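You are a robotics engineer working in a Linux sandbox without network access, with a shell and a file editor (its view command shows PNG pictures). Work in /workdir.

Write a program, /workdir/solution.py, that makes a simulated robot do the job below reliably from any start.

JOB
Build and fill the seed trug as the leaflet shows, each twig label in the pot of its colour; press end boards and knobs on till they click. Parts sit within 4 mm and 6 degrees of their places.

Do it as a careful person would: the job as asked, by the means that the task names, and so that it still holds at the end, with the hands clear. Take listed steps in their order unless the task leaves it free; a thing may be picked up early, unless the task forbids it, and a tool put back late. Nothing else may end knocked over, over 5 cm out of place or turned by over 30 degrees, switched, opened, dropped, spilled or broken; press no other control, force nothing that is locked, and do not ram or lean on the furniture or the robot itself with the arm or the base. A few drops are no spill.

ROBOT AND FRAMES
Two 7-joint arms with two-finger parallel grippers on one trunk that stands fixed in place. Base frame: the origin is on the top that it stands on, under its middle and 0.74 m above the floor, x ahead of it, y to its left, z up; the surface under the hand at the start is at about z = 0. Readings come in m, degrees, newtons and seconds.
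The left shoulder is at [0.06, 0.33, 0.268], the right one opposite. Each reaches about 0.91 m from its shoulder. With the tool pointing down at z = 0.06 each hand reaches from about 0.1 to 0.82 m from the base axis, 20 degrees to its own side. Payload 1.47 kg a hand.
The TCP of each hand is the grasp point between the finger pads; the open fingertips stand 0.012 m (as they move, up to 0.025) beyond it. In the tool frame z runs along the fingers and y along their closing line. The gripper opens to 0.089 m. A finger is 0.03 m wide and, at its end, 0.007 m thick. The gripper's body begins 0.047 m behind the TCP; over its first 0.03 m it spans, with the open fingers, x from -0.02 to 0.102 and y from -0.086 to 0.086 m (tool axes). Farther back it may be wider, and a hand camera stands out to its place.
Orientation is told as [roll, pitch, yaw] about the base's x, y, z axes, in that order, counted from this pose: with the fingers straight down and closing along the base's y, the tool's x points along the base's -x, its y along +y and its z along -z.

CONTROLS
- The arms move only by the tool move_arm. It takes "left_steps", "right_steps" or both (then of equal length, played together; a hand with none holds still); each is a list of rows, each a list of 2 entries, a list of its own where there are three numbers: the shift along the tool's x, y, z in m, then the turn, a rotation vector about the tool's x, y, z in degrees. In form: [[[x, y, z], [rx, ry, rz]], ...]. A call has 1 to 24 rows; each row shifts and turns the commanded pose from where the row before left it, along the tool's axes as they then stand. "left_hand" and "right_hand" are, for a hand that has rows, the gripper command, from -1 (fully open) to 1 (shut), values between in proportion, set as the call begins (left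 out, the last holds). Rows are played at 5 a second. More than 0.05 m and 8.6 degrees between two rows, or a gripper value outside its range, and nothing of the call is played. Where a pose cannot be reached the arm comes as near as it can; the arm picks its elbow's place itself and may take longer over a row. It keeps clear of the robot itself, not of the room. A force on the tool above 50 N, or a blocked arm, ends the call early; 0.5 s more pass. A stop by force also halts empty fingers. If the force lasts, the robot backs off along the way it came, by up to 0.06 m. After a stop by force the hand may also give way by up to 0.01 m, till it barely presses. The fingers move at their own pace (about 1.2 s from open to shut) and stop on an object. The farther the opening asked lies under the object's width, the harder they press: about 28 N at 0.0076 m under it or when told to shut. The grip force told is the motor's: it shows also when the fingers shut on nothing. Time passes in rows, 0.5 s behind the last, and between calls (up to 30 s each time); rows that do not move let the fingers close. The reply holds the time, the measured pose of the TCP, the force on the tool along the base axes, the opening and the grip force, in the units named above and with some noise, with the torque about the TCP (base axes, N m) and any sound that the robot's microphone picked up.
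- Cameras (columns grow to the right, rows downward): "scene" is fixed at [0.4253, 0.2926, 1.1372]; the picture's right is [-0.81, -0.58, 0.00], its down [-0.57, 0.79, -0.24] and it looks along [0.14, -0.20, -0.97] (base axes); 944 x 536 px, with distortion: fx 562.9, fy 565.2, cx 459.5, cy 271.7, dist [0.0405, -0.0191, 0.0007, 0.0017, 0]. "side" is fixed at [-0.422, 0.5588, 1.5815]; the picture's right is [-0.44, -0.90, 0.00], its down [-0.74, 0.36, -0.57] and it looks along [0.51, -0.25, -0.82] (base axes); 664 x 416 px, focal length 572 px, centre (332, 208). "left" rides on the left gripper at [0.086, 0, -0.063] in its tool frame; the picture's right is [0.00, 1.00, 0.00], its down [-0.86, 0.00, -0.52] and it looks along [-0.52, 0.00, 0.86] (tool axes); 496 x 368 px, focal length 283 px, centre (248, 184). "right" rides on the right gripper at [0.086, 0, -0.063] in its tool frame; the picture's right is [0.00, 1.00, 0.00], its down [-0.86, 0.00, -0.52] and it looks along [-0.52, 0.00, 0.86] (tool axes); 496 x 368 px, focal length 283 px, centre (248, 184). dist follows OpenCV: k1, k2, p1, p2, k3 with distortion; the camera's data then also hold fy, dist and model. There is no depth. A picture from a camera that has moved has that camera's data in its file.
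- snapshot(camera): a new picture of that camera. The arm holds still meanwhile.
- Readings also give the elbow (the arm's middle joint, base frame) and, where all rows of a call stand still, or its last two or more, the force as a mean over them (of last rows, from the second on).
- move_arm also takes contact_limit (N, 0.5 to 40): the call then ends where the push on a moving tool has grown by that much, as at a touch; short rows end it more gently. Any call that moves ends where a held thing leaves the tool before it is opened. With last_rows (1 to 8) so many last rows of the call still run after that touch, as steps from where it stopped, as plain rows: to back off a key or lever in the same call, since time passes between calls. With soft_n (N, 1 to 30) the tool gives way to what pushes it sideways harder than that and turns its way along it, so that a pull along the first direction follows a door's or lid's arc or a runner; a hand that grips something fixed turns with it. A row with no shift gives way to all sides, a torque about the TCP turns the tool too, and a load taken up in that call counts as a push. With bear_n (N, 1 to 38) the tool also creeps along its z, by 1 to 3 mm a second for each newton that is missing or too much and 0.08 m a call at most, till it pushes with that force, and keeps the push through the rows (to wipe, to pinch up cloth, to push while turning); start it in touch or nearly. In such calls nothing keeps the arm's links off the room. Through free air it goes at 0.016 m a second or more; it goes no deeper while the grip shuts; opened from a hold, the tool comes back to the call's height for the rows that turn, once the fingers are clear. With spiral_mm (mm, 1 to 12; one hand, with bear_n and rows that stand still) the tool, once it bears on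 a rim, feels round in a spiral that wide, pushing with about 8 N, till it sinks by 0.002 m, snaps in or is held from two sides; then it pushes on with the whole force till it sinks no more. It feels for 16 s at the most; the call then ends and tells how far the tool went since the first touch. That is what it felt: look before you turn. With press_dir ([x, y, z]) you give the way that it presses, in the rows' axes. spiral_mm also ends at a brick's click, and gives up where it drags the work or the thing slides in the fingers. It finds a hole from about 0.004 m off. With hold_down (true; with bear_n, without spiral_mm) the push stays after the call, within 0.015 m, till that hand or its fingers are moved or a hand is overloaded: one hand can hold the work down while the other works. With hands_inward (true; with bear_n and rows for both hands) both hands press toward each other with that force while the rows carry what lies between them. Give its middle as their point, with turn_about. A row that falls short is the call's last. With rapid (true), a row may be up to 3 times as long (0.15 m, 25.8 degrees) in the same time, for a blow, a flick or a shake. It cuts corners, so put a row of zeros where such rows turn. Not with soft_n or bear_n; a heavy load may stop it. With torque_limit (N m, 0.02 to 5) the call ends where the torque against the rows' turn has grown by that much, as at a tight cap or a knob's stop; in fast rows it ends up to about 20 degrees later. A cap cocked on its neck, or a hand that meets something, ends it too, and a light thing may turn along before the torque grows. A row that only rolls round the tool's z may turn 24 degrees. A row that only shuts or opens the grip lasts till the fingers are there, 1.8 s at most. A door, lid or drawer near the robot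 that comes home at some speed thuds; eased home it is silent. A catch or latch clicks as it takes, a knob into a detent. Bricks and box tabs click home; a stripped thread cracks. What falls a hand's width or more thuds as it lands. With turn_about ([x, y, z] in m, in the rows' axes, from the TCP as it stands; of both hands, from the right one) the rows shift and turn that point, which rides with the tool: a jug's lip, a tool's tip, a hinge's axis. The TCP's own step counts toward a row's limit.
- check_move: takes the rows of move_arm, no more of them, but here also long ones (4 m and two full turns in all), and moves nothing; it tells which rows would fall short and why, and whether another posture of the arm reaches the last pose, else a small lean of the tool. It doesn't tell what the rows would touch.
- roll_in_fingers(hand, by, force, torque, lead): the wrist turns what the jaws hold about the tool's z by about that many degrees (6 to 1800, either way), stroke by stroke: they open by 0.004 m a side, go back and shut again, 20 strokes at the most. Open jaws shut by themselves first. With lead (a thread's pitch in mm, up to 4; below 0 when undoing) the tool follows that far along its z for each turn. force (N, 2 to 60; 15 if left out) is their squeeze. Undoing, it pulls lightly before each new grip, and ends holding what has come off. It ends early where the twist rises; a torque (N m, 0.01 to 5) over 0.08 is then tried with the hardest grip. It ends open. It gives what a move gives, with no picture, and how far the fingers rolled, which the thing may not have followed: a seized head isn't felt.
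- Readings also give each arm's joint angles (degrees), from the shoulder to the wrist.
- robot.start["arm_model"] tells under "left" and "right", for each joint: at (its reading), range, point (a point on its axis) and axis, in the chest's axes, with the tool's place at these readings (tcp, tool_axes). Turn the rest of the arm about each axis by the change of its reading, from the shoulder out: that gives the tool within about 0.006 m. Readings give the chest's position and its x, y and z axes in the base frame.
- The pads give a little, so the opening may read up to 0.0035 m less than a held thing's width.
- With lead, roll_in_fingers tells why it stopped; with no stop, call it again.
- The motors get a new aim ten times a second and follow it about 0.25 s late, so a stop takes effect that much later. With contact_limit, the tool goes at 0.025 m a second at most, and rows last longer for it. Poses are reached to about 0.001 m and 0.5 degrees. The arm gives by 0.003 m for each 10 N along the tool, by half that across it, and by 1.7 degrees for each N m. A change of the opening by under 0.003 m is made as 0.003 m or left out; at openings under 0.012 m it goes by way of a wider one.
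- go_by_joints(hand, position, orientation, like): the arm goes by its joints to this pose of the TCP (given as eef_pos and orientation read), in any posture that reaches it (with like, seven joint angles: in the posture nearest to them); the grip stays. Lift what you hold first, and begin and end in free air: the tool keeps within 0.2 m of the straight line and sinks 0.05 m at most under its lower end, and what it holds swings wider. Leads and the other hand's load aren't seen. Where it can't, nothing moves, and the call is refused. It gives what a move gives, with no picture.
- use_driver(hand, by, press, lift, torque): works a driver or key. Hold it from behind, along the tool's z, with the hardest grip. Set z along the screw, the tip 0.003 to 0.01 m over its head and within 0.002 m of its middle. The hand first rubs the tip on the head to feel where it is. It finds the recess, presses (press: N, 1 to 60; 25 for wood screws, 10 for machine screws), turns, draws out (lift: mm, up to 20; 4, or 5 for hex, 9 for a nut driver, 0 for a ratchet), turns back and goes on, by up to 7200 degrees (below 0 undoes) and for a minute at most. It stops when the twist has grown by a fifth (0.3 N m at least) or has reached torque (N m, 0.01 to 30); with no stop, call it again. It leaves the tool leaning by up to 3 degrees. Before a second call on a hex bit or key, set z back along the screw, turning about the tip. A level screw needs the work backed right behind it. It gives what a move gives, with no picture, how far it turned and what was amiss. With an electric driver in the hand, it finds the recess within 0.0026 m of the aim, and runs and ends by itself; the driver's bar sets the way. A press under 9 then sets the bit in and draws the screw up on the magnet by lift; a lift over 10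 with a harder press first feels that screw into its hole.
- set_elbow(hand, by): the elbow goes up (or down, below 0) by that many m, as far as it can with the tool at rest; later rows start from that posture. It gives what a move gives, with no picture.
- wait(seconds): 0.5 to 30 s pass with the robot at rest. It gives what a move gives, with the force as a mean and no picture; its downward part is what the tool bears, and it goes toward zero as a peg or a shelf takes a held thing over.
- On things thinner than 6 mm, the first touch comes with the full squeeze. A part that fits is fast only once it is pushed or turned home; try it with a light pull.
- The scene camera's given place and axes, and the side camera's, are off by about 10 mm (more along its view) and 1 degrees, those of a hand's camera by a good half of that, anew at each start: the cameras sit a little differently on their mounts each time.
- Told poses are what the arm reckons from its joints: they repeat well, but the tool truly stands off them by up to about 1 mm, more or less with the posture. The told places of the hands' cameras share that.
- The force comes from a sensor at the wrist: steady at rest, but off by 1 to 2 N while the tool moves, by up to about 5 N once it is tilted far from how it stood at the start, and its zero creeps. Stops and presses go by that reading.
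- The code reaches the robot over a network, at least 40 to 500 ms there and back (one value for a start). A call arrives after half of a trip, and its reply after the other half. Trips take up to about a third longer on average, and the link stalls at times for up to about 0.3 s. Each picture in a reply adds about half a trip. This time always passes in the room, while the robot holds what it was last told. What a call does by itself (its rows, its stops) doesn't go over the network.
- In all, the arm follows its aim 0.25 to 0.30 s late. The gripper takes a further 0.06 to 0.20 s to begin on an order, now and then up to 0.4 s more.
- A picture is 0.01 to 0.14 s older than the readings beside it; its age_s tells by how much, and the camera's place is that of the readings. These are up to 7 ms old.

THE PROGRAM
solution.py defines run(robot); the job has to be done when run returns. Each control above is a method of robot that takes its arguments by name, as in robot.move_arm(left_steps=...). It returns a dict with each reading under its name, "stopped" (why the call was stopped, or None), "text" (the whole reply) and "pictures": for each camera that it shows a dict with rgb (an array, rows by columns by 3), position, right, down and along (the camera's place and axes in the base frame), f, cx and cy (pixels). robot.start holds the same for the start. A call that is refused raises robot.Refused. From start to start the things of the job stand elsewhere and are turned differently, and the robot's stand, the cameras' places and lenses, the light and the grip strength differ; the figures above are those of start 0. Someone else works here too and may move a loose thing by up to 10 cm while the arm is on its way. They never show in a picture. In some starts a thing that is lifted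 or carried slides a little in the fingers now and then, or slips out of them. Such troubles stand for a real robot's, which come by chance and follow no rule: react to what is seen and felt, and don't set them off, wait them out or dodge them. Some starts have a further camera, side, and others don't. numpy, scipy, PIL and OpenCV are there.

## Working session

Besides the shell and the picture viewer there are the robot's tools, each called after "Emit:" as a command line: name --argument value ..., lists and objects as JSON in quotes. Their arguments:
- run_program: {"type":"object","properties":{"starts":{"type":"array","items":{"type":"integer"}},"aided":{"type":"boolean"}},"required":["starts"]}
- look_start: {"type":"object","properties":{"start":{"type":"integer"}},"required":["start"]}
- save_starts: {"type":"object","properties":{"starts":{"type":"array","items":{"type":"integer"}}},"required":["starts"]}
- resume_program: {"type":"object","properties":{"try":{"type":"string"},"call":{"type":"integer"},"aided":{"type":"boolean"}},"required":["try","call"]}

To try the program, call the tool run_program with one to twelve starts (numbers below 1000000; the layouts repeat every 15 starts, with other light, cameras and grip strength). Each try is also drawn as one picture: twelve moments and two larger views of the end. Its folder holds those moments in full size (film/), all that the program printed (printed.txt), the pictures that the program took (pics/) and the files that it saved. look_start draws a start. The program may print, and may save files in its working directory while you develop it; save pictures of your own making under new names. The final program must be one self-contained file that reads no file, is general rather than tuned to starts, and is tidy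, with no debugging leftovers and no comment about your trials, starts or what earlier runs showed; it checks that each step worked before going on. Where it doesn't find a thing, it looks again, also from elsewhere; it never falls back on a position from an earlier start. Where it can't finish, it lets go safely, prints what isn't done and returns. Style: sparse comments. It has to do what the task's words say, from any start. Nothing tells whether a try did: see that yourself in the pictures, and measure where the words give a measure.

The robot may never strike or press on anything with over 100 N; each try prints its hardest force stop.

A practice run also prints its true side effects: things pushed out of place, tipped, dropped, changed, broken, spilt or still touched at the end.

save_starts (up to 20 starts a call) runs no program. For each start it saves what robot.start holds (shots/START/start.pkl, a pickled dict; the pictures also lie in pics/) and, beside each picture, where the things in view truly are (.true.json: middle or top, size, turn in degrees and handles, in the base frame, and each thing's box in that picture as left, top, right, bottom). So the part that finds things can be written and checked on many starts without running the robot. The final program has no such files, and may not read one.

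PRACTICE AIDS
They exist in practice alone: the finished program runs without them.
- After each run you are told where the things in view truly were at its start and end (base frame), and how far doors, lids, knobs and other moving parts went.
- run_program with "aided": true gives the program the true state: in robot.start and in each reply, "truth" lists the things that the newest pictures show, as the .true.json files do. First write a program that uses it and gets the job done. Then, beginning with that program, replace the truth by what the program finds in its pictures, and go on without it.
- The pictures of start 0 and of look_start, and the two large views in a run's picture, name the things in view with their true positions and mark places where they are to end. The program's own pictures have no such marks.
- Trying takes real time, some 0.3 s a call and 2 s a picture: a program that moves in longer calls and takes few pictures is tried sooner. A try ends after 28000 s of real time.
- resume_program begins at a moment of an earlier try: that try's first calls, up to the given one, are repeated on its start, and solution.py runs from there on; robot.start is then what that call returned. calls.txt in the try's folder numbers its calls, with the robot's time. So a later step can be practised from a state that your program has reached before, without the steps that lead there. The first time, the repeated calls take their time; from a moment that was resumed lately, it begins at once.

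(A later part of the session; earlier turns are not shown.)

Emit:
run_program --starts '[0]' --aided true

```text
start 0: the program ran to its end; ended at 179 s after 70 calls; force stops 0; side effects: tg end1 is still touched; picture: runs/010_start0/film.png
truly, at the start (base frame, m): trug floor middle [0.509, 0.02, 0.016], turned 0.0 degrees; side slat middle [0.189, -0.046, 0.029], turned 174.0 degrees; side slat middle [0.183, -0.098, 0.029], turned 174.0 degrees; pot plate middle [0.772, -0.035, 0.012], turned 177.0 degrees; red thumb pot middle [0.835, 0.201, 0.023], turned 154.0 degrees; red twig label middle [0.207, 0.035, 0.049], turned 173.0 degrees; yellow thumb pot middle [0.1, 0.133, 0.023], turned -73.0 degrees; yellow twig label middle [0.088, 0.05, 0.049], turned 173.0 degrees; blue thumb pot middle [0.229, -0.213, 0.023], turned -89.0 degrees; blue twig label middle [0.286, 0.025, 0.049], turned 173.0 degrees; purple thumb pot middle [0.216, 0.153, 0.023], turned 89.0 degrees; purple twig label middle [0.128, 0.045, 0.049], turned 173.0 degrees; white thumb pot middle [0.503, 0.222, 0.023], turned 51.0 degrees; white twig label middle [0.167, 0.04, 0.049], turned 173.0 degrees; green thumb pot middle [0.62, 0.287, 0.023], turned 168.0 degrees; green twig label middle [0.247, 0.03, 0.049], turned 173.0 degrees
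truly, at the end (base frame, m): trug floor middle [0.509, 0.02, 0.016], turned 0.0 degrees; side slat middle [0.189, -0.046, 0.029], turned 174.0 degrees; side slat middle [0.183, -0.098, 0.029], turned 174.0 degrees; pot plate middle [0.772, -0.035, 0.012], turned 177.0 degrees; red thumb pot middle [0.835, 0.201, 0.023], turned 154.0 degrees; red twig label middle [0.207, 0.035, 0.049], turned 173.0 degrees; yellow thumb pot middle [0.1, 0.133, 0.023], turned -73.0 degrees; yellow twig label middle [0.088, 0.05, 0.049], turned 173.0 degrees; blue thumb pot middle [0.229, -0.213, 0.023], turned -89.0 degrees; blue twig label middle [0.286, 0.025, 0.049], turned 173.0 degrees; purple thumb pot middle [0.216, 0.153, 0.023], turned 89.0 degrees; purple twig label middle [0.128, 0.045, 0.049], turned 173.0 degrees; white thumb pot middle [0.503, 0.222, 0.023], turned 51.0 degrees; white twig label middle [0.167, 0.04, 0.049], turned 173.0 degrees; green thumb pot middle [0.62, 0.287, 0.023], turned 168.0 degrees; green twig label middle [0.247, 0.03, 0.049], turned 173.0 degrees
Traceback (most recent call last):
  File "solution.py", line 1532, in run
    for seat in SEATS[sh]: mount(j,[t for t in b.all_of(sh) if t.carrier is not j.floor],seat)
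                           ~~~~~^^^^^^^^^^^^^^^^^^^^^^^^^^^^^^^^^^^^^^^^^^^^^^^^^^^^^^^^^^^^^^
  File "solution.py", line 1510, in mount
    hand.travel(plan.leave.above); j.post_watcher(hand,plan.leave)
                                   ~~~~~~~~~~~~~~^^^^^^^^^^^^^^^^^
  File "solution.py", line 1414, in post_watcher
    hand.other.travel(pose)
    ~~~~~~~~~~~~~~~~~^^^^^^
  File "solution.py", line 999, in travel
    raise Trouble(f"no free way for the {self.name} arm")
<run_path>.Trouble: no free way for the left arm

real 122 s cpu 24 s
```

```bash
cd /workdir && cat runs/010_start0/log.txt | head -150 && ls runs/010_start0 && wc -l src/*.py dev/*.py lab.py
```

```text
  1   . move l 7  t2 [438.1, 151.6, 360.1] F [0.2, -0.1, -0.5] w88.7 q [75, -16, -42, 107, -11, 85, -145]  
  2   . go_b l 0  t6 [150.4, 668.9, 326.1] F [0.5, -0.3, -0.5] w88.7 q [-72, -25, -2, 125, -1, 80, 1]  
  3   . move r 7  t8 [414.3, -205.7, 360.1] F [0.2, 0.1, -0.2] w88.7 q [80, -31, -44, 114, -21, 89, -140]  
  4   . go_b r 0  t12 [149.9, -668.8, 325.5] F [0.0, -0.2, -0.1] w88.7 q [-72, -25, -2, 125, -1, 80, 1]  
  5 PIC scene
  5 take_stock missing [] cpu8.5
  6   . move l 15  t24 [485.3, 460.3, 258.0] F [0.2, 0.0, -0.3] w88.7 q [-52, -10, 29, 122, 17, 64, 50]  
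  7   . move l 14  t27 [508.1, 88.5, 190.1] F [0.5, 0.0, 0.1] w88.7 q [-30, 9, 54, 120, 13, 48, 105]  
  8 PIC left
  9   . move l 15  t31 [507.7, 34.5, 196.3] F [0.2, -0.5, -0.2] w88.7 q [-24, 24, 62, 107, -15, 60, 38]  
 10   . move l 15  t35 [508.6, -8.4, 201.9] F [0.0, 0.0, -0.3] w88.7 q [-13, 39, 68, 93, -38, 77, -29]  
 11 PIC left
 12   . move l 22  t40 [311.6, 15.8, 163.8] F [0.5, 0.7, 0.2] w88.7 q [10, -20, 65, 154, -73, 43, 135]  
 13 PIC left
 14   . move r 19  t45 [531.8, -382.8, 318.5] F [0.1, 0.0, -0.1] w88.7 q [-32, -5, 22, 108, 9, 73, -40]  
 15   . move r 18  t49 [508.6, -8.2, 202.4] F [0.2, 0.0, 0.3] w88.7 q [-10, 17, 46, 108, -2, 53, -55]  
 16 PIC right
 17   . move r 15  t53 [508.2, -7.1, 201.2] F [0.3, 0.0, 0.2] w88.7 q [7, 16, 29, 105, -2, 57, 44]  
 18   . move r 14  t56 [508.7, -8.7, 202.6] F [-0.3, 0.2, 0.3] w88.7 q [19, 16, 18, 102, -2, 61, 127]  
 19 PIC right
 20   . move l 17  t60 [399.9, 473.3, 234.4] F [0.4, -0.2, -0.7] w88.7 q [-17, -18, 14, 139, -36, 68, 64]  
 21   . move l 17  t64 [150.7, 668.4, 325.9] F [0.5, -0.3, -0.2] w88.7 q [-37, -30, -29, 125, -14, 82, 14]  
 22   . move r 19  t69 [311.6, 15.5, 162.0] F [0.2, -0.7, 0.2] w88.7 q [46, -2, 32, 147, -81, 60, 140]  
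 23   . move r 4  t70 [311.7, 16.7, 164.0] F [0.2, -0.8, 0.2] w88.7 q [46, -3, 32, 147, -81, 60, 139]  
 24 PIC right
 24 calibrate True [13.6 5.2 7.9 | 1.9 -0.6 0.4] [1.2 3.1 -7.8 | 0.1 -0.1 0.2] [-0.2 -3.5 6.6 | -0.3 -0.1 -0.7] nudges [0.4 0.4 -0.3 | -0.1 0.0 -0.0] [0.5 -1.0 -0.7 | 0.1 0.1 0.0] [-0.9 0.1 0.7 | -0.0 -0.1 -0.0] [0.3 -0.0 -0.1 | 0.0 0.0 0.0] [-0.1 0.1 0.2 | -0.0 0.0 -0.0] [-0.3 -0.2 -0.2 | 0.0 -0.0 0.0] [-0.0 0.0 0.0 | -0.0 -0.0 -0.0] cpu1.9
 24 take_stock missing [] cpu7.4
 24 take_stock missing [] cpu0.0
 24 take_stock missing [] cpu0.0
 24 take_stock missing [] cpu0.0
 24 take_stock missing [] cpu0.0
 24 take_stock missing [] cpu0.0
 24 take_stock missing [] cpu0.0
 24 notice floor,pot plate,end rack,slat rack,handle,knob,knob cpu0.2
 24 notice floor,pot plate,end rack,label hol,pot,pot,pot,knob cpu0.2
 24 find_again pot plate False (770.8 -33.8 9.0 y-3.0 l0.0) cpu0.4
 24 find_again pot True (635.4 301.6 -0.0 y-3.5 l0.0) cpu0.0
 24 find_again pot False (833.5 200.6 0.0 y0.0 l0.0) cpu0.0
 24 notice floor,end rack,handle,pot,pot,knob cpu0.6
 24 notice floor,pot plate,end rack,slat rack,handle,label hol,pot,knob cpu0.2
 24 find_again pot True (622.1 286.9 -0.0 y-3.4 l0.0) cpu0.0
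 24 notice floor,pot plate,end rack,label hol,pot,pot,pot,pot,knob cpu0.2
 24 notice floor,pot plate,end rack,slat rack,handle,label hol,pot,pot,pot,knob cpu0.2
 25   . move r 16  t84 [183.1, 55.0, 205.1] F [0.1, -0.2, 0.3] w88.7 q [46, -7, 27, 127, -1, 66, 148]  
 26 PIC right
 26 notice floor,slat rack,label hol,pot,pot cpu0.2
 26 take_stock missing [] cpu0.0
 27   . move l 19  t89 [524.4, 643.9, 263.0] F [0.2, -0.4, -0.8] w88.7 q [-18, 5, -12, 111, -17, 49, 31]  
 28   . move l 19  t94 [743.2, 174.7, 154.8] F [1.0, -0.2, -0.2] w88.7 q [17, 32, -2, 97, -44, 24, 66]  
 29   . move l 4  t95 [745.2, 175.7, 152.3] F [0.5, 0.0, 0.2] w88.7 q [17, 33, -2, 96, -44, 24, 66]  
 30 PIC left
 30 notice pot plate,pot cpu0.0
 30 take_stock missing [] cpu0.0
 31   . move r 10  t98 [202.4, -121.3, 152.2] F [0.1, -0.2, 0.2] w88.7 q [43, -12, 29, 143, -15, 79, 152]  
 32 PIC right
 32 notice floor,slat rack,pot,knob,knob cpu0.1
 32 take_stock missing [] cpu0.0
 33   . set_ l 0  t99 [745.2, 175.7, 152.4] F [0.5, -0.1, 0.3] w88.7 q [17, 33, -2, 96, -44, 24, 66]  left hand out of reach, approached as far as the arm can: row 1
 34   . set_ r 0  t100 [202.4, -121.3, 152.1] F [-0.2, 0.2, 0.4] w88.7 q [43, -12, 29, 143, -15, 79, 152]  right hand out of reach, approached as far as the arm can: row 1
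 35   . move l 1 {'left_hand': 0.41} t102 [746.1, 175.6, 152.5] F [0.5, 0.1, 0.0] w26.5 q [17, 33, -2, 96, -43, 24, 66]  
 36   . move l 17  t106 [514.3, -107.3, 227.5] F [0.4, -0.3, 0.0] w26.5 q [30, 34, 20, 71, -11, 76, 55]  
 37 PIC left
 37 notice floor,end rack,slat rack,purple po,knob cpu0.1
 38   . move l 23 {'contact_limit': 7} t112 [518.5, -109.2, 131.6] F [0.4, 0.0, -0.2] w26.5 q [29, 39, 20, 80, -14, 63, 57]  
 39   . move l 1 {'left_hand': 1.0} t113 [518.5, -108.9, 131.6] F [0.3, 0.7, 0.0] w9.9 q [29, 39, 20, 80, -14, 64, 57]  
 40   . move l 13  t116 [518.6, -109.5, 227.5] F [0.5, -0.3, -0.8] w9.9 q [30, 36, 21, 69, -12, 77, 55]  
 40 PICKED end board left tilt 0.0 (518.4 -110.1 114.0 y5.0 l0.0)
 41   . move l 15  t120 [614.0, 19.0, 223.3] F [0.7, -0.5, -0.8] w9.9 q [27, 34, 3, 70, -2, 76, 120]  
 42   . move r 1 {'right_hand': -1.0} t121 [202.4, -121.3, 152.1] F [0.0, -0.1, 0.2] w88.7 q [43, -12, 29, 143, -15, 79, 152]  
 43   . move r 15  t124 [443.7, 117.2, 104.9] F [0.5, -1.0, 0.1] w88.7 q [66, 60, 12, 83, -88, 108, 142]  
 44   . move l 19 {'contact_limit': 6} t129 [613.9, 18.4, 145.9] F [0.6, -0.6, -0.9] w9.9 q [27, 36, 3, 80, -2, 64, 119]  
 45 PIC right
 46 PIC left
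 46 HELD end board slide [-2.4 1.0 0.6 | -0.4 0.1 0.6] floor [-1.1 -0.2 0.1 | 0.0 0.0 0.7] sup [[0.9, 70.0], [0.49, 43.0]] [[1.0, 57.0], [0.81, 67.0]] ['[-0.6 -0.9 0.1 | 0.1 -0.1 -0.1]', '[-1.1 -0.3 1.2 | 0.1 -0.0 0.1]']
 46 OFF [-4.5 -1.0 1.4 | -0.6 -0.1 1.5]
 47   . move l 5  t131 [615.1, 23.2, 147.7] F [0.3, -0.3, -1.0] w9.9 q [27, 37, 3, 79, -2, 65, 120]  
 48 PIC right
 49 PIC left
 49 HELD end board slide [-0.6 1.3 -0.9 | 0.9 0.2 -0.3] floor [0.7 0.2 0.1 | 0.0 0.0 -0.0] sup [[0.9, 83.0], [0.81, 43.0]] [[1.0, 68.0], [0.66, 68.0]] ['[-0.6 -1.1 0.3 | 0.1 -0.1 -0.0]', '[-1.2 -0.5 1.0 | 0.1 -0.0 0.0]']
 49 OFF [-0.2 2.2 -1.3 | 0.9 0.3 -0.3]
 50   . move l 4  t132 [613.1, 23.8, 146.4] F [0.4, -0.4, -0.8] w9.9 q [27, 36, 3, 81, -2, 63, 120]  
 51   . move l 14 {'contact_limit': 6} t136 [613.1, 22.8, 128.6] F [-0.3, 0.2, 3.9] w9.9 q [25, 36, 5, 83, -3, 60, 121]  
 51 LEFT [-0.5 0.2 -1.2 | 0.0 -0.2 0.2]
 52 PIC right
 53 PIC left
 53 HELD end board slide [0.1 0.0 0.3 | -0.3 0.1 -0.0] floor [0.2 0.1 0.1 | 0.0 0.0 0.1] sup [[0.97, 59.0], [0.86, 44.0]] [[1.0, 52.0], [0.69, 61.0]] ['[-0.7 -1.2 0.6 | 0.1 -0.1 -0.1]', '[-1.3 -0.5 1.1 | 0.1 -0.0 0.1]']
 54   . move l 10 {'bear_n': 30} t139 [615.3, 21.7, 122.6] F [-7.2, 4.2, 26.3] w10.5 q [25, 37, 5, 82, -3, 60, 120]  heard: snap
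 54 PRESSED [-1.6 2.3 4.9 | 0.0 -0.6 0.3]
 55 PIC right
 56 PIC left
 56 HELD end board slide [0.5 0.4 -5.4 | 1.3 0.8 -0.0] floor [-0.8 0.0 0.1 | 0.0 -0.0 -0.1] sup [[0.95, 57.0], [0.75, 28.0]] [[1.0, 52.0], [0.88, 58.0]] ['[-0.8 -1.4 0.4 | 0.1 -0.1 -0.0]', '[-1.3 -0.6 1.4 | 0.1 -0.0 0.0]']
 56 SEAT [-0.2 -0.1 0.0 | 1.0 -0.3 -0.2]
 57   . move l 1 {'left_hand': 0.57} t141 [614.2, 21.3, 122.3] F [0.6, 0.0, 0.1] w19.0 q [25, 38, 5, 82, -3, 60, 120]  
 58   . move l 13  t144 [612.4, 23.5, 197.7] F [0.4, -0.2, -0.6] w19.0 q [26, 33, 5, 77, -2, 70, 120]  
 59 PIC right
 60   . move r 1 {'right_hand': 0.41} t146 [443.7, 117.2, 104.8] F [0.3, -0.8, 0.0] w25.8 q [66, 60, 12, 83, -88, 108, 143]  
 60 route NONE cpu0.3
 61   . move l 18  t151 [508.6, 537.4, 299.2] F [0.0, -0.4, -0.5] w19.0 q [-12, 3, -14, 102, 1, 75, 57]  
 62   . move l 18  t155 [150.9, 668.5, 324.0] F [0.4, -0.1, -0.2] w19.0 q [-32, -31, -33, 125, -16, 82, 16]  
 63   . move r 17  t159 [503.3, -87.5, 159.3] F [0.2, 0.1, 0.2] w25.8 q [23, 28, 25, 98, -44, 87, 78]  
 64   . move r 16  t163 [522.0, -163.4, 214.5] F [0.3, 0.2, 0.8] w25.8 q [-6, 6, 27, 113, -3, 62, 17]  
 65 PIC right
 65 notice floor,end rack,slat rack,label hol,yellow po,purple po,blue pot,knob,knob cpu0.2
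 66   . move r 23 {'contact_limit': 7} t168 [520.7, -161.2, 119.8] F [0.1, 0.0, 0.4] w25.8 q [-4, 13, 26, 121, -8, 47, 20]  
 67   . move r 1 {'right_hand': 1.0} t170 [520.7, -161.3, 119.7] F [0.2, -0.3, 0.5] w9.9 q [-4, 13, 26, 121, -8, 47, 20]  
 68   . move r 13  t173 [520.3, -161.0, 214.9] F [-0.1, -0.3, -0.3] w9.9 q [-5, 5, 26, 114, -2, 62, 17]  
 68 PICKED end board right tilt 0.0 (520.3 -160.9 113.2 y5.1 l0.1)
 69   . move r 15  t177 [407.0, 21.2, 210.4] F [0.2, -0.1, -0.4] w9.9 q [6, 7, 40, 113, -6, 62, -40]  
 70   . move l 1 {'left_hand': -1.0} t179 [151.0, 668.5, 324.0] F [0.3, -0.3, -0.4] w88.4 q [-32, -31, -33, 125, -16, 82, 16]  
 70 route NONE cpu0.6
calls.txt
film
film.png
log.txt
pics
printed.txt
snaps.pkl
solution.py
  174 src/10_geometry.py
  116 src/20_arm.py
  204 src/30_shapes.py
  302 src/40_sight.py
  224 src/50_hand.py
  226 src/60_bench.py
   95 src/70_grips.py
   88 src/80_job.py
   72 dev/00_log.py
   33 dev/exp.py
   14 dev/park.py
    7 dev/survey.py
   53 lab.py
 1608 total
```

```bash
cd /workdir && cat src/10_geometry.py src/20_arm.py src/30_shapes.py
```

```text
"""Builds and fills the seed trug: finds each part by sight, fits it by sight and feel, and checks it."""
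import itertools

import cv2
import numpy as np
from scipy.optimize import linear_sum_assignment
from scipy.spatial.transform import Rotation

MM = 0.001
UP = np.array([0.0, 0.0, 1.0])


class Trouble(Exception):
    """A step did not work."""


# ---------------------------------------------------------------- poses and boxes

def shift(x=0.0, y=0.0, z=0.0):
    pose = np.eye(4)
    pose[:3, 3] = x, y, z
    return pose


def turn(axis, degrees):
    pose = np.eye(4)
    i, j = {"x": (1, 2), "y": (2, 0), "z": (0, 1)}[axis]
    c, s = np.cos(np.radians(degrees)), np.sin(np.radians(degrees))
    pose[i, i], pose[i, j], pose[j, i], pose[j, j] = c, -s, s, c
    return pose


def flat(x, y, z, yaw=0.0):
    return shift(x, y, z) @ turn("z", yaw)


def twist(six):
    pose = shift(*six[:3])
    pose[:3, :3] = Rotation.from_rotvec(six[3:]).as_matrix()
    return pose


def untwist(pose):
    return np.r_[pose[:3, 3], Rotation.from_matrix(pose[:3, :3]).as_rotvec()]


def inverse(pose):
    return np.linalg.inv(pose)


def apply(pose, points):
    return np.asarray(points) @ pose[:3, :3].T + pose[:3, 3]


def unit(v):
    return v / (np.linalg.norm(v, axis=-1, keepdims=True) + 1e-12)


def yaw_of(pose):
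    return np.degrees(np.arctan2(pose[1, 0], pose[0, 0]))


def lean_of(pose):
    return np.degrees(np.arccos(np.clip(pose[2, 2], -1, 1)))


def apart(a, b):
    return np.linalg.norm(a[:3, 3] - b[:3, 3])


def angle_between(a, b):
    return np.degrees(Rotation.from_matrix(a[:3, :3].T @ b[:3, :3]).magnitude())


def raised(pose, by):
    return shift(z=by) @ pose


CORNERS = np.array(list(itertools.product((-1, 1), repeat=3)), float)


class Boxes:
    """Oriented boxes, each rounded off by a radius."""

    def __init__(self, poses=(), halves=(), radii=()):
        self.poses = np.reshape(poses, (-1, 4, 4))
        self.halves = np.reshape(halves, (-1, 3))
        self.radii = np.reshape(radii, -1)

    def __len__(self):
        return len(self.poses)

    def __add__(self, other):
        return join([self, other])

    def at(self, poses):
        """Copies of the boxes at one pose or at each of many."""
        poses = np.reshape(poses, (-1, 1, 4, 4))
        return Boxes(poses @ self.poses, np.tile(self.halves, (len(poses), 1)), np.tile(self.radii, len(poses)))

    def grown(self, by):
        return Boxes(self.poses, self.halves, self.radii + by)

    def extents(self):
        return np.einsum("nij,nj->ni", abs(self.poses[:, :3, :3]), self.halves) + self.radii[:, None]

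    def corners(self):
        local = CORNERS * (self.halves + self.radii[:, None])[:, None]
        return local @ self.poses[:, :3, :3].transpose(0, 2, 1) + self.poses[:, None, :3, 3]

    def bottom(self):
        return self.poses[:, 2, 3] - self.extents()[:, 2]

    def gaps(self, other, most=0.05):
        """For each box, a lower bound of its distance from the other boxes."""
        gaps = np.full(len(self), most)
        offset = other.poses[None, :, :3, 3] - self.poses[:, None, :3, 3]
        near = (abs(offset) < self.extents()[:, None] + other.extents()[None] + most).all(2)
        i, j = np.nonzero(near)
        if not len(i):
            return gaps
        mine = self.poses[i, :3, :3].transpose(0, 2, 1)
        theirs = other.poses[j, :3, :3].transpose(0, 2, 1)
        offset = offset[i, j]
        crossed = np.cross(mine[:, :, None], theirs[:, None]).reshape(-1, 9, 3)
        axes = unit(np.concatenate([mine, theirs, crossed, offset[:, None]], 1))
        across = axes.transpose(0, 2, 1)
        room = (abs(offset[:, None] @ across) - self.halves[i, None] @ abs(mine @ across)
                - other.halves[j, None] @ abs(theirs @ across))[:, 0]
        room[abs(axes).sum(2) < 0.5] = -1.0
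        np.minimum.at(gaps, i, room.max(1) - self.radii[i] - other.radii[j])
        return gaps

    def hide(self, eye, points):
        """Which points the boxes hide from the eye."""
        if not len(self) or not len(points):
            return np.zeros(len(points), bool)
        low, high = np.minimum(points.min(0), eye), np.maximum(points.max(0), eye)
        centres, extents = self.poses[:, :3, 3], self.extents()
        near = ((centres + extents > low) & (centres - extents < high)).all(1)
        axes = self.poses[near, :3, :3]
        start = (points[None] - centres[near, None]) @ axes
        way = (eye - points)[None] @ axes + 1e-12
        half = (self.halves + self.radii[:, None])[near, None]
        a, b = (-half - start) / way, (half - start) / way
        return (np.minimum(a, b).max(2).clip(0) < np.maximum(a, b).min(2).clip(None, 1)).any(0)


def join(groups):
    groups = [Boxes(), *groups]
    return Boxes(*(np.concatenate([getattr(g, part) for g in groups]) for part in ("poses", "halves", "radii")))


# Sizes of shapes are written in mm.

def block(x0, x1, y0, y1, z0, z1):
    low, high = np.array([x0, y0, z0]) * MM, np.array([x1, y1, z1]) * MM
    return Boxes(shift(*(low + high) / 2), abs(high - low) / 2, 0.0)


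def bar(a, b, width=0.0, depth=0.0, radius=0.0):
    a, b = np.array(a) * MM, np.array(b) * MM
    along = unit(b - a)
    side = unit(np.cross(along, np.eye(3)[abs(along).argmin()]))
    pose = shift(*(a + b) / 2)
    pose[:3, :3] = np.stack([np.cross(side, along), side, along], 1)
    return Boxes(pose, [width * MM / 2, depth * MM / 2, np.linalg.norm(b - a) / 2], radius * MM)


def drum(radius, z0, z1, sides=8):
    half = radius * np.tan(np.pi / sides)
    return block(-radius, radius, -half, half, z0, z1).at([turn("z", 360 * k / sides) for k in range(sides // 2)])


# ---------------------------------------------------------------- the robot's body

HANDS = ("left", "right")
FULL_OPENING = 0.0888
LINKS = np.array([[0, 0, 0], [0, 0, 0], [0, 0, 293], [52.5, 0, 0], [-77.5, 0, 342.5], [0, 0, 0], [-76, 0, 97]]) * MM
TOOL = shift(z=0.1498) @ turn("z", 180)
FINGERS_DOWN = turn("y", 180)
LENS = shift(0.086, 0, -0.063) @ turn("y", -31.1) @ turn("z", 90)
LINK_BOXES = {
    1: bar((0, -45, 0), (0, 45, 0), radius=62) + bar((0, 0, 0), (20, 0, 250), radius=60),
    3: join([bar((0, -45, 0), (0, 45, 0), radius=52), bar((0, 0, 0), (-77, 0, 120), radius=52),
             bar((-77, 0, 120), (-77, 0, 230), radius=47)]),
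    4: bar((0, 0, -110), (0, 0, 0), depth=45, radius=45),
    5: bar((0, -40, 0), (0, 40, 0), radius=47) + bar((-76, 0, 5), (-76, 0, 65), radius=45),
}
MAST = join([drum(52, 0, 50), block(-130, 45, -32, 32, 0, 125), block(-65, -20, -22, 22, 0, 1000),
             block(-110, 80, -70, 70, 680, 1000)])
COLUMN = drum(80, 0, 16) + drum(62, 0, 300)
PALM = join([block(-23, 23, -53, 53, -77, -45), block(-31, 31, -53, 53, -115, -77),
             block(-38, 38, -53, 53, -180, -115), block(-58, -30, -18, 18, -119, -79)])
CAMERA_BODY = block(72, 104, -14, 14, -96, -58) + bar((34, 0, -122), (82, 0, -88), 9, 9)


def finger_swing(opening):
    return np.arcsin((opening / 2 - 0.0089) / 0.055)


def tip_reach(opening):
    """How far the fingertips stand beyond the TCP."""
    return 0.055 * np.cos(finger_swing(opening)) - 0.030


def finger_boxes(opening):
    y, tip = opening / 2 / MM, tip_reach(opening) / MM
    swing = finger_swing(opening) + np.radians(26)
    knuckle = (0, 35 + 47 * np.sin(swing), -90 + 47 * np.cos(swing))
    finger = join([block(-15.3, 15.3, y, y + 7, tip - 38, tip), block(-10, 10, y, y + 14, tip - 38, tip - 13),
                   block(-15, 15, y + 1, y + 19, tip - 54, tip - 38),
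                   bar((0, y + 14, tip - 48), knuckle, 8, 0, radius=7), bar(knuckle, (0, 35, -90), radius=8)])
    return finger.at([np.eye(4), turn("z", 180)])


def hand_boxes(opening):
    return finger_boxes(opening) + PALM + CAMERA_BODY


class Arm:
    """Kinematics of one arm; joint angles in degrees, many postures at a time."""

    def __init__(self, model, chest):
        self.shoulder = np.array(model["point"][0]) + chest
        self.sign = np.sign(model["axis"][0][2])
        self.limits = np.array(model["range"]) + [[8, -8], [8, -8], [8, -8], [36, -25], [8, -8], [8, -8], [12, -12]]
        self.column = COLUMN.at(shift(*self.shoulder[:2]))

    def frames(self, joints):
        joints = np.radians(np.reshape(joints, (-1, 7)))
        pose, frames = shift(*self.shoulder), []
        for k in range(7):
            i, j, angle = (2, 0, joints[:, k]) if k % 2 else (0, 1, self.sign * joints[:, k])
            step = np.tile(shift(*LINKS[k]), (len(joints), 1, 1))
            step[:, i, i] = step[:, j, j] = np.cos(angle)
            step[:, j, i], step[:, i, j] = np.sin(angle), -np.sin(angle)
            pose = pose @ step
            frames.append(pose)
        return frames + [pose @ TOOL]

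    def tool(self, joints):
        return self.frames(joints)[-1]

    def links(self, joints):
        """The links' boxes, one group for each link."""
        frames = self.frames(joints)
        return [boxes.at(frames[k]) for k, boxes in LINK_BOXES.items()]

    def first_guess(self, poses):
        along = poses[:, :3, 2]
        knee = poses[:, :3, 3] - 0.2468 * along - self.shoulder
        bearing = np.arctan2(knee[:, 1], knee[:, 0])
        pitch = np.arctan2(along[:, 0] * np.cos(bearing) + along[:, 1] * np.sin(bearing), along[:, 2]) % (2 * np.pi)
        out = np.hypot(knee[:, 0], knee[:, 1]) + 0.076 * np.cos(pitch)
        height = knee[:, 2] - 0.076 * np.sin(pitch)
        upper, fore = np.hypot(0.0525, 0.293), np.hypot(0.0775, 0.3425)
        bend = np.arccos(np.clip((out ** 2 + height ** 2 - upper ** 2 - fore ** 2) / (2 * upper * fore), -1, 0.98))
        lift = np.arctan2(out, height) - np.arctan2(fore * np.sin(bend), upper + fore * np.cos(bend))
        joints = np.zeros((len(poses), 7))
        joints[:, 0] = self.sign * np.degrees(bearing)
        joints[:, 1] = np.degrees(lift) - 10.2
        joints[:, 3] = np.degrees(bend) + 22.9
        joints[:, 5] = np.degrees(pitch) - joints[:, 1] - joints[:, 3]
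        rest = self.tool(joints)[:, :3, :3].transpose(0, 2, 1) @ poses[:, :3, :3]
        joints[:, 6] = self.sign * np.degrees(np.arctan2(rest[:, 1, 0] - rest[:, 0, 1], rest[:, 0, 0] + rest[:, 1, 1]))
        return joints

    def solve(self, poses):
        """Elbow-up postures for the tool poses, and which of them can be taken."""
        poses = np.reshape(poses, (-1, 4, 4))
        joints = self.first_guess(poses)
        for _ in range(9):
            frames = self.frames(joints)
            tool = frames[-1]
            error = np.c_[poses[:, :3, 3] - tool[:, :3, 3],
                          0.1 * np.cross(tool[:, :3, :3], poses[:, :3, :3], axis=1).sum(2)]
            axes = np.stack([f[:, :3, 1] if k % 2 else self.sign * f[:, :3, 2] for k, f in enumerate(frames[:7])], 1)
            levers = tool[:, None, :3, 3] - np.stack([f[:, :3, 3] for f in frames[:7]], 1)
            jacobian = np.concatenate([np.cross(axes, levers), 0.2 * axes], 2)
            ease = -np.radians(joints) * [0, 0, 0.7, 0, 0.2, 0, 0]
            wanted = error - (ease[:, None] @ jacobian)[:, 0]
            square = jacobian.transpose(0, 2, 1) @ jacobian + 2e-6 * np.eye(6)
            step = ease + (jacobian @ np.linalg.solve(square, wanted[..., None]))[..., 0]
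            joints += np.degrees(step / np.maximum(1, abs(step).max(1, keepdims=True) / 0.5))
        joints = (joints + 180) % 360 - 180
        within = ((joints > self.limits[:, 0]) & (joints < self.limits[:, 1])).all(1)
        return joints, within & (abs(error).max(1) < 0.001)


# ---------------------------------------------------------------- the shapes of the parts

SURFACES = ("none", "any", "wood", "pale", "green", "dark", "red", "soil")
EDGE = np.dtype([("point", float, 3), ("along", float, 3), ("faces", float, (2, 3)), ("surface", int),
                 ("sharp", bool), ("depth", float)])


def edge(a, b, faces, surface, depth, sharp=True, spacing=7.0):
    """Samples of the edge from a to b, where two faces with these normals meet."""
    a, b = np.array(a, float), np.array(b, float)
    count = int(np.ceil(np.linalg.norm(b - a) / spacing))
    samples = np.zeros(count, EDGE)
    samples["point"] = (a + (b - a) * (np.arange(count)[:, None] + 0.5) / count) * MM
    samples["along"], samples["faces"], samples["sharp"] = unit(b - a), unit(np.array(faces, float)), sharp
    samples["surface"], samples["depth"] = SURFACES.index(surface), depth * MM
    return samples


def placed(edges, pose):
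    edges = edges.copy()
    edges["point"] = apply(pose, edges["point"])
    edges["along"], edges["faces"] = edges["along"] @ pose[:3, :3].T, edges["faces"] @ pose[:3, :3].T
    return edges


def prism(outline, z0, z1, surface, depth, corners=True):
    """Edges of a prism whose outline runs anticlockwise, or clockwise round a hole."""
    points = np.c_[outline, np.zeros(len(outline))]
    ends = np.roll(points, -1, 0)
    sides = np.cross(ends - points, UP)
    edges = []
    for k, (a, b) in enumerate(zip(points, ends)):
        edges += [edge(a + z * UP, b + z * UP, (face, sides[k]), surface, depth) for z, face in ((z0, -UP), (z1, UP))]
        if corners:
            edges.append(edge(a + z0 * UP, a + z1 * UP, (sides[k - 1], sides[k]), surface, depth))
    return np.concatenate(edges)


def upright(half_outline, thickness, surface, depth):
    """Edges of a board that stands along x, from the right half of its outline."""
    outline = half_outline + [(-x, z) for x, z in reversed(half_outline)]
    return placed(prism(outline, -thickness / 2, thickness / 2, surface, depth), turn("x", 90))


def oblong(x0, x1, y0, y1):
    return [(x0, y0), (x1, y0), (x1, y1), (x0, y1)]


def lathe(profile, surface, depth, sides=24):
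    """Edges of a turned shape; the profile of (radius, height) runs with the material on its left."""
    profile = np.array([(r, 0, z) for r, z in profile], float)
    normals = unit(np.cross([0, 1, 0], np.diff(profile, axis=0)))
    facet = [turn("z", side * 180 / sides)[:3, :3] for side in (-1, 1)]
    edges = []
    for k, normal in enumerate(normals):
        if abs(normal[0]) > 0.3 and np.linalg.norm(profile[k + 1] - profile[k]) > 3:
            edges.append(edge(profile[k], profile[k + 1], [f @ normal for f in facet], surface, depth, False, 4.0))
        if k:
            edges.append(edge(profile[k] - [0, 1, 0], profile[k] + [0, 1, 0], normals[k - 1:k + 1], surface, depth,
                              normals[k - 1] @ normal < 0.5))
    return np.concatenate([placed(np.concatenate(edges), turn("z", 360 * k / sides)) for k in range(sides)])


def hole(x, y, radius, z0, z1, surface, depth, sides):
    profile = [(radius + 1, z1), (radius, z1), (radius, z0), (radius + 1, z0)]
    edges = lathe(profile, surface, depth, sides)
    return placed(edges[edges["sharp"]], shift(x * MM, y * MM))


def both(edges):
    return np.concatenate([edges, placed(edges, turn("z", 180))])


def twice(boxes):
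    return boxes.at([np.eye(4), turn("z", 180)])


class Shape:
    """What a part looks like and what room it takes; the origin lies under its middle."""

    def __init__(self, name, edges, boxes, heart, repeat=180, solid=None):
        self.name, self.boxes, self.repeat = name, boxes, repeat
        self.solid = boxes if solid is None else solid
        self.heart, self.heart_surface = np.array(heart[0]) * MM, SURFACES.index(heart[1])
        edges = np.concatenate(edges)
        beside = Boxes([shift(*p) for p in edges["point"] + 0.7 * MM * unit(edges["faces"].sum(1))],
                       np.zeros((len(edges), 3)), np.zeros(len(edges)))
        self.edges = np.random.default_rng(0).permutation(edges[beside.gaps(self.solid, MM) > 0])
        self.radius = np.hypot(*self.edges["point"][:, :2].T).max()


def loaded(rack, shape, poses, heart):
    """A rack together with what stands in it."""
    return Shape(rack.name, [rack.edges] + [placed(shape.edges, pose) for pose in poses],
                 rack.boxes + shape.boxes.at(poses), heart, solid=rack.solid + shape.solid.at(poses))


POT_PLACES = {"red": (-66, 35), "yellow": (0, 35), "blue": (66, 35),
              "purple": (-66, -35), "white": (0, -35), "green": (66, -35)}

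FLOOR = Shape(
    "floor",
    [prism(oblong(-125, 125, -84, 84), 0, 14, "wood", 8),
     both(prism(oblong(99.7, 110.3, -30.5, 30.5)[::-1], 0, 14, "none", 2, corners=False)),
     both(prism(oblong(89.3, 97.5, -57.7, 57.7), 14, 32, "none", 3))],
    block(-125, 125, -84, 84, 0, 14) + twice(block(89.3, 97.5, -57.7, 57.7, 14, 32)), ((0, 0, 14), "wood"))

END_BOXES = join([block(-82, 82, -5, 5, 0, 15.5), block(-65.5, 65.5, -5, 5, 15.5, 36), block(-16, 16, -5, 5, 36, 112),
                  twice(block(74.8, 82, -5, 5, 15.5, 38)), block(-30, 30, -5, 5, -13, 0),
                  twice(block(-32, 0, -5, 5, 0, 90.7).at(shift(0.0655, 0, 0.036) @ turn("y", -33.08)))])
END = Shape(
    "end board",
    [upright([(82, 0), (82, 38), (76.3, 38), (74.8, 33), (74.8, 15.5), (65.5, 15.5), (65.5, 36), (16, 112)],
             10, "green", 4),
     prism(oblong(-30, 30, -5, 5), -13, 0, "none", 3), lathe([(4, 113), (4, 133), (3, 134.5), (0, 134.5)], "none", 2, 16)],
    END_BOXES + drum(4, 112, 134, 4), ((0, 0, 50), "green"), solid=END_BOXES + drum(2.7, 112, 133, 4))

SLAT = Shape(
    "slat", [upright([(98, 0), (99.4, 4), (99.4, 14), (110.6, 14), (110.6, 4), (112, 0), (123, 0), (123, 34)],
                     8, "pale", 3.5)],
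    join([block(-123, 123, -4, 4, 14, 34), block(-99.4, 99.4, -4, 4, 0, 14), twice(block(110.7, 123, -4, 4, 0, 14))]),
    ((0, 0, 30), "pale"))

PLATE = Shape(
    "pot plate",
    [prism(oblong(-99, 99, -65, 65), 0, 6, "wood", 5)] + [hole(x, y, 20.5, 0, 6, "wood", 4, 20)
                                                         for x, y in POT_PLACES.values()],
    join([block(-99, 99, -14.5, 14.5, 0, 6), twice(block(-99, 99, 55.5, 65, 0, 6)),
          twice(block(86.5, 99, -65, 65, 0, 6)), twice(block(20.5, 45.5, -65, 65, 0, 6))]), ((0, 0, 6), "wood"))

HANDLE = Shape(
    "handle", [prism(oblong(-122, 122, -11, 11), 0, 12, "wood", 7), both(hole(105, 0, 4.6, 0, 12, "none", 2, 12))],
    block(-122, 122, -11, 11, 0, 12), ((0, 0, 8), "wood"))

POT = Shape(
    "pot",
    [lathe([(0, 0), (15, 0), (21.6, 32)], "any", 6),
     lathe([(21.6, 32), (23.1, 33.5), (23.3, 44.5), (22.4, 45.8), (20.2, 46.2)], "any", 3),
     lathe([(20, 45), (20, 46.2), (0, 46.2)], "soil", 5), lathe([(8.3, 41), (8.3, 41.6), (0, 41.6)], "none", 2, 12)],
    drum(23.3, 32, 46.5, 12) + drum(21.6, 16, 32) + drum(18.3, 0, 16), ((0, 0, 42), "soil"), 0,
    drum(21, 32, 41) + drum(16, 16, 32) + drum(13.5, 0, 16))

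LABEL = Shape(
    "label", [lathe([(0, 0), (3.5, 0), (4.5, 2), (4.5, 86.5), (3.3, 88), (0, 88)], "any", 3.5, 16)],
    drum(4.5, 0, 88, 4), ((0, 0, 60), "any"), 0, drum(3, 0, 87, 4))

KNOB = Shape(
    "knob", [lathe([(0, 0), (9, 0), (9.7, 1.5), (9.7, 14.5), (8.6, 17), (6, 19), (0, 20)], "red", 5)],
    drum(10, 0, 20), ((0, 0, 12), "red"), 0, drum(8, 1, 16))

END_RACK = Shape("end rack", [prism(oblong(-60, 60, -48, 48), 0, 18, "dark", 6)],
                 block(-60, 60, -48, 48, 0, 18), ((0, 0, 18), "dark"))
SLAT_RACK = Shape("slat rack", [prism(oblong(-50, 50, -40, 40), 0, 12, "dark", 5)],
                  block(-50, 50, -41, 41, 0, 23), ((0, 0, 12), "dark"), solid=block(-48, 48, -40, 40, 0, 12))
HOLDER = Shape("label holder", [prism(oblong(-118, 118, -17, 17), 0, 26, "dark", 7)],
               block(-118, 118, -17, 17, 0, 26), ((0, 0, 20), "any"))

LEAFLET_FACE = shift(0, -0.09) @ turn("x", 52.5)
LEAFLET = Shape(
    "leaflet", [placed(prism(oblong(-212.5, 212.5, 0, 296), -2, 0, "pale", 7), LEAFLET_FACE)],
    block(-213, 213, 0, 297, -4, 0).at(LEAFLET_FACE) + block(-213, 213, 90, 108, 0, 235), ((0, 0, 117), "any"), 360)

STOCK = {END_RACK: (END, [shift(0, y, 0.018) for y in (-0.027, 0.027)]),
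         SLAT_RACK: (SLAT, [shift(0, y, 0.012) for y in (-0.026, 0.026)]),
         HOLDER: (LABEL, [shift(0.04 * k - 0.1, 0, 0.005) for k in range(6)])}
STOCKED = {rack: loaded(rack, *STOCK[rack], ((0, 0, 25), "any")) for rack in (END_RACK, SLAT_RACK)}
PLATE_STAND = 0.009
PAINTED = {shape: np.array([apply(turn("z", yaw), (r * MM, 0, z * MM)) for yaw in range(0, 360, 15)])
           for shape, r, z in ((POT, 21.8, 45), (LABEL, 1.5, 83))}


class Thing:
    """A part where it is believed to be, with the things that rest in it."""

    def __init__(self, shape, pose, carrier=None):
        self.shape, self.pose, self.carrier, self.load = shape, pose, None, []
        self.colour, self.tints, self.seen_from = "", [], np.inf
        self.rest_on(carrier)

    def __str__(self):
        return f"{self.colour} {self.shape.name}".strip()

    def rest_on(self, carrier):
        if self.carrier:
            self.carrier.load.remove(self)
        self.carrier = carrier
        if carrier:
            carrier.load.append(self)

    def with_load(self):
        return [self] + [thing for part in self.load for thing in part.with_load()]

    def move(self, pose):
        change = pose @ inverse(self.pose)
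        for thing in self.with_load():
            thing.pose = change @ thing.pose

    def boxes(self):
        return self.shape.boxes.at(self.pose)

    def solid(self):
        return self.shape.solid.at(self.pose)
```

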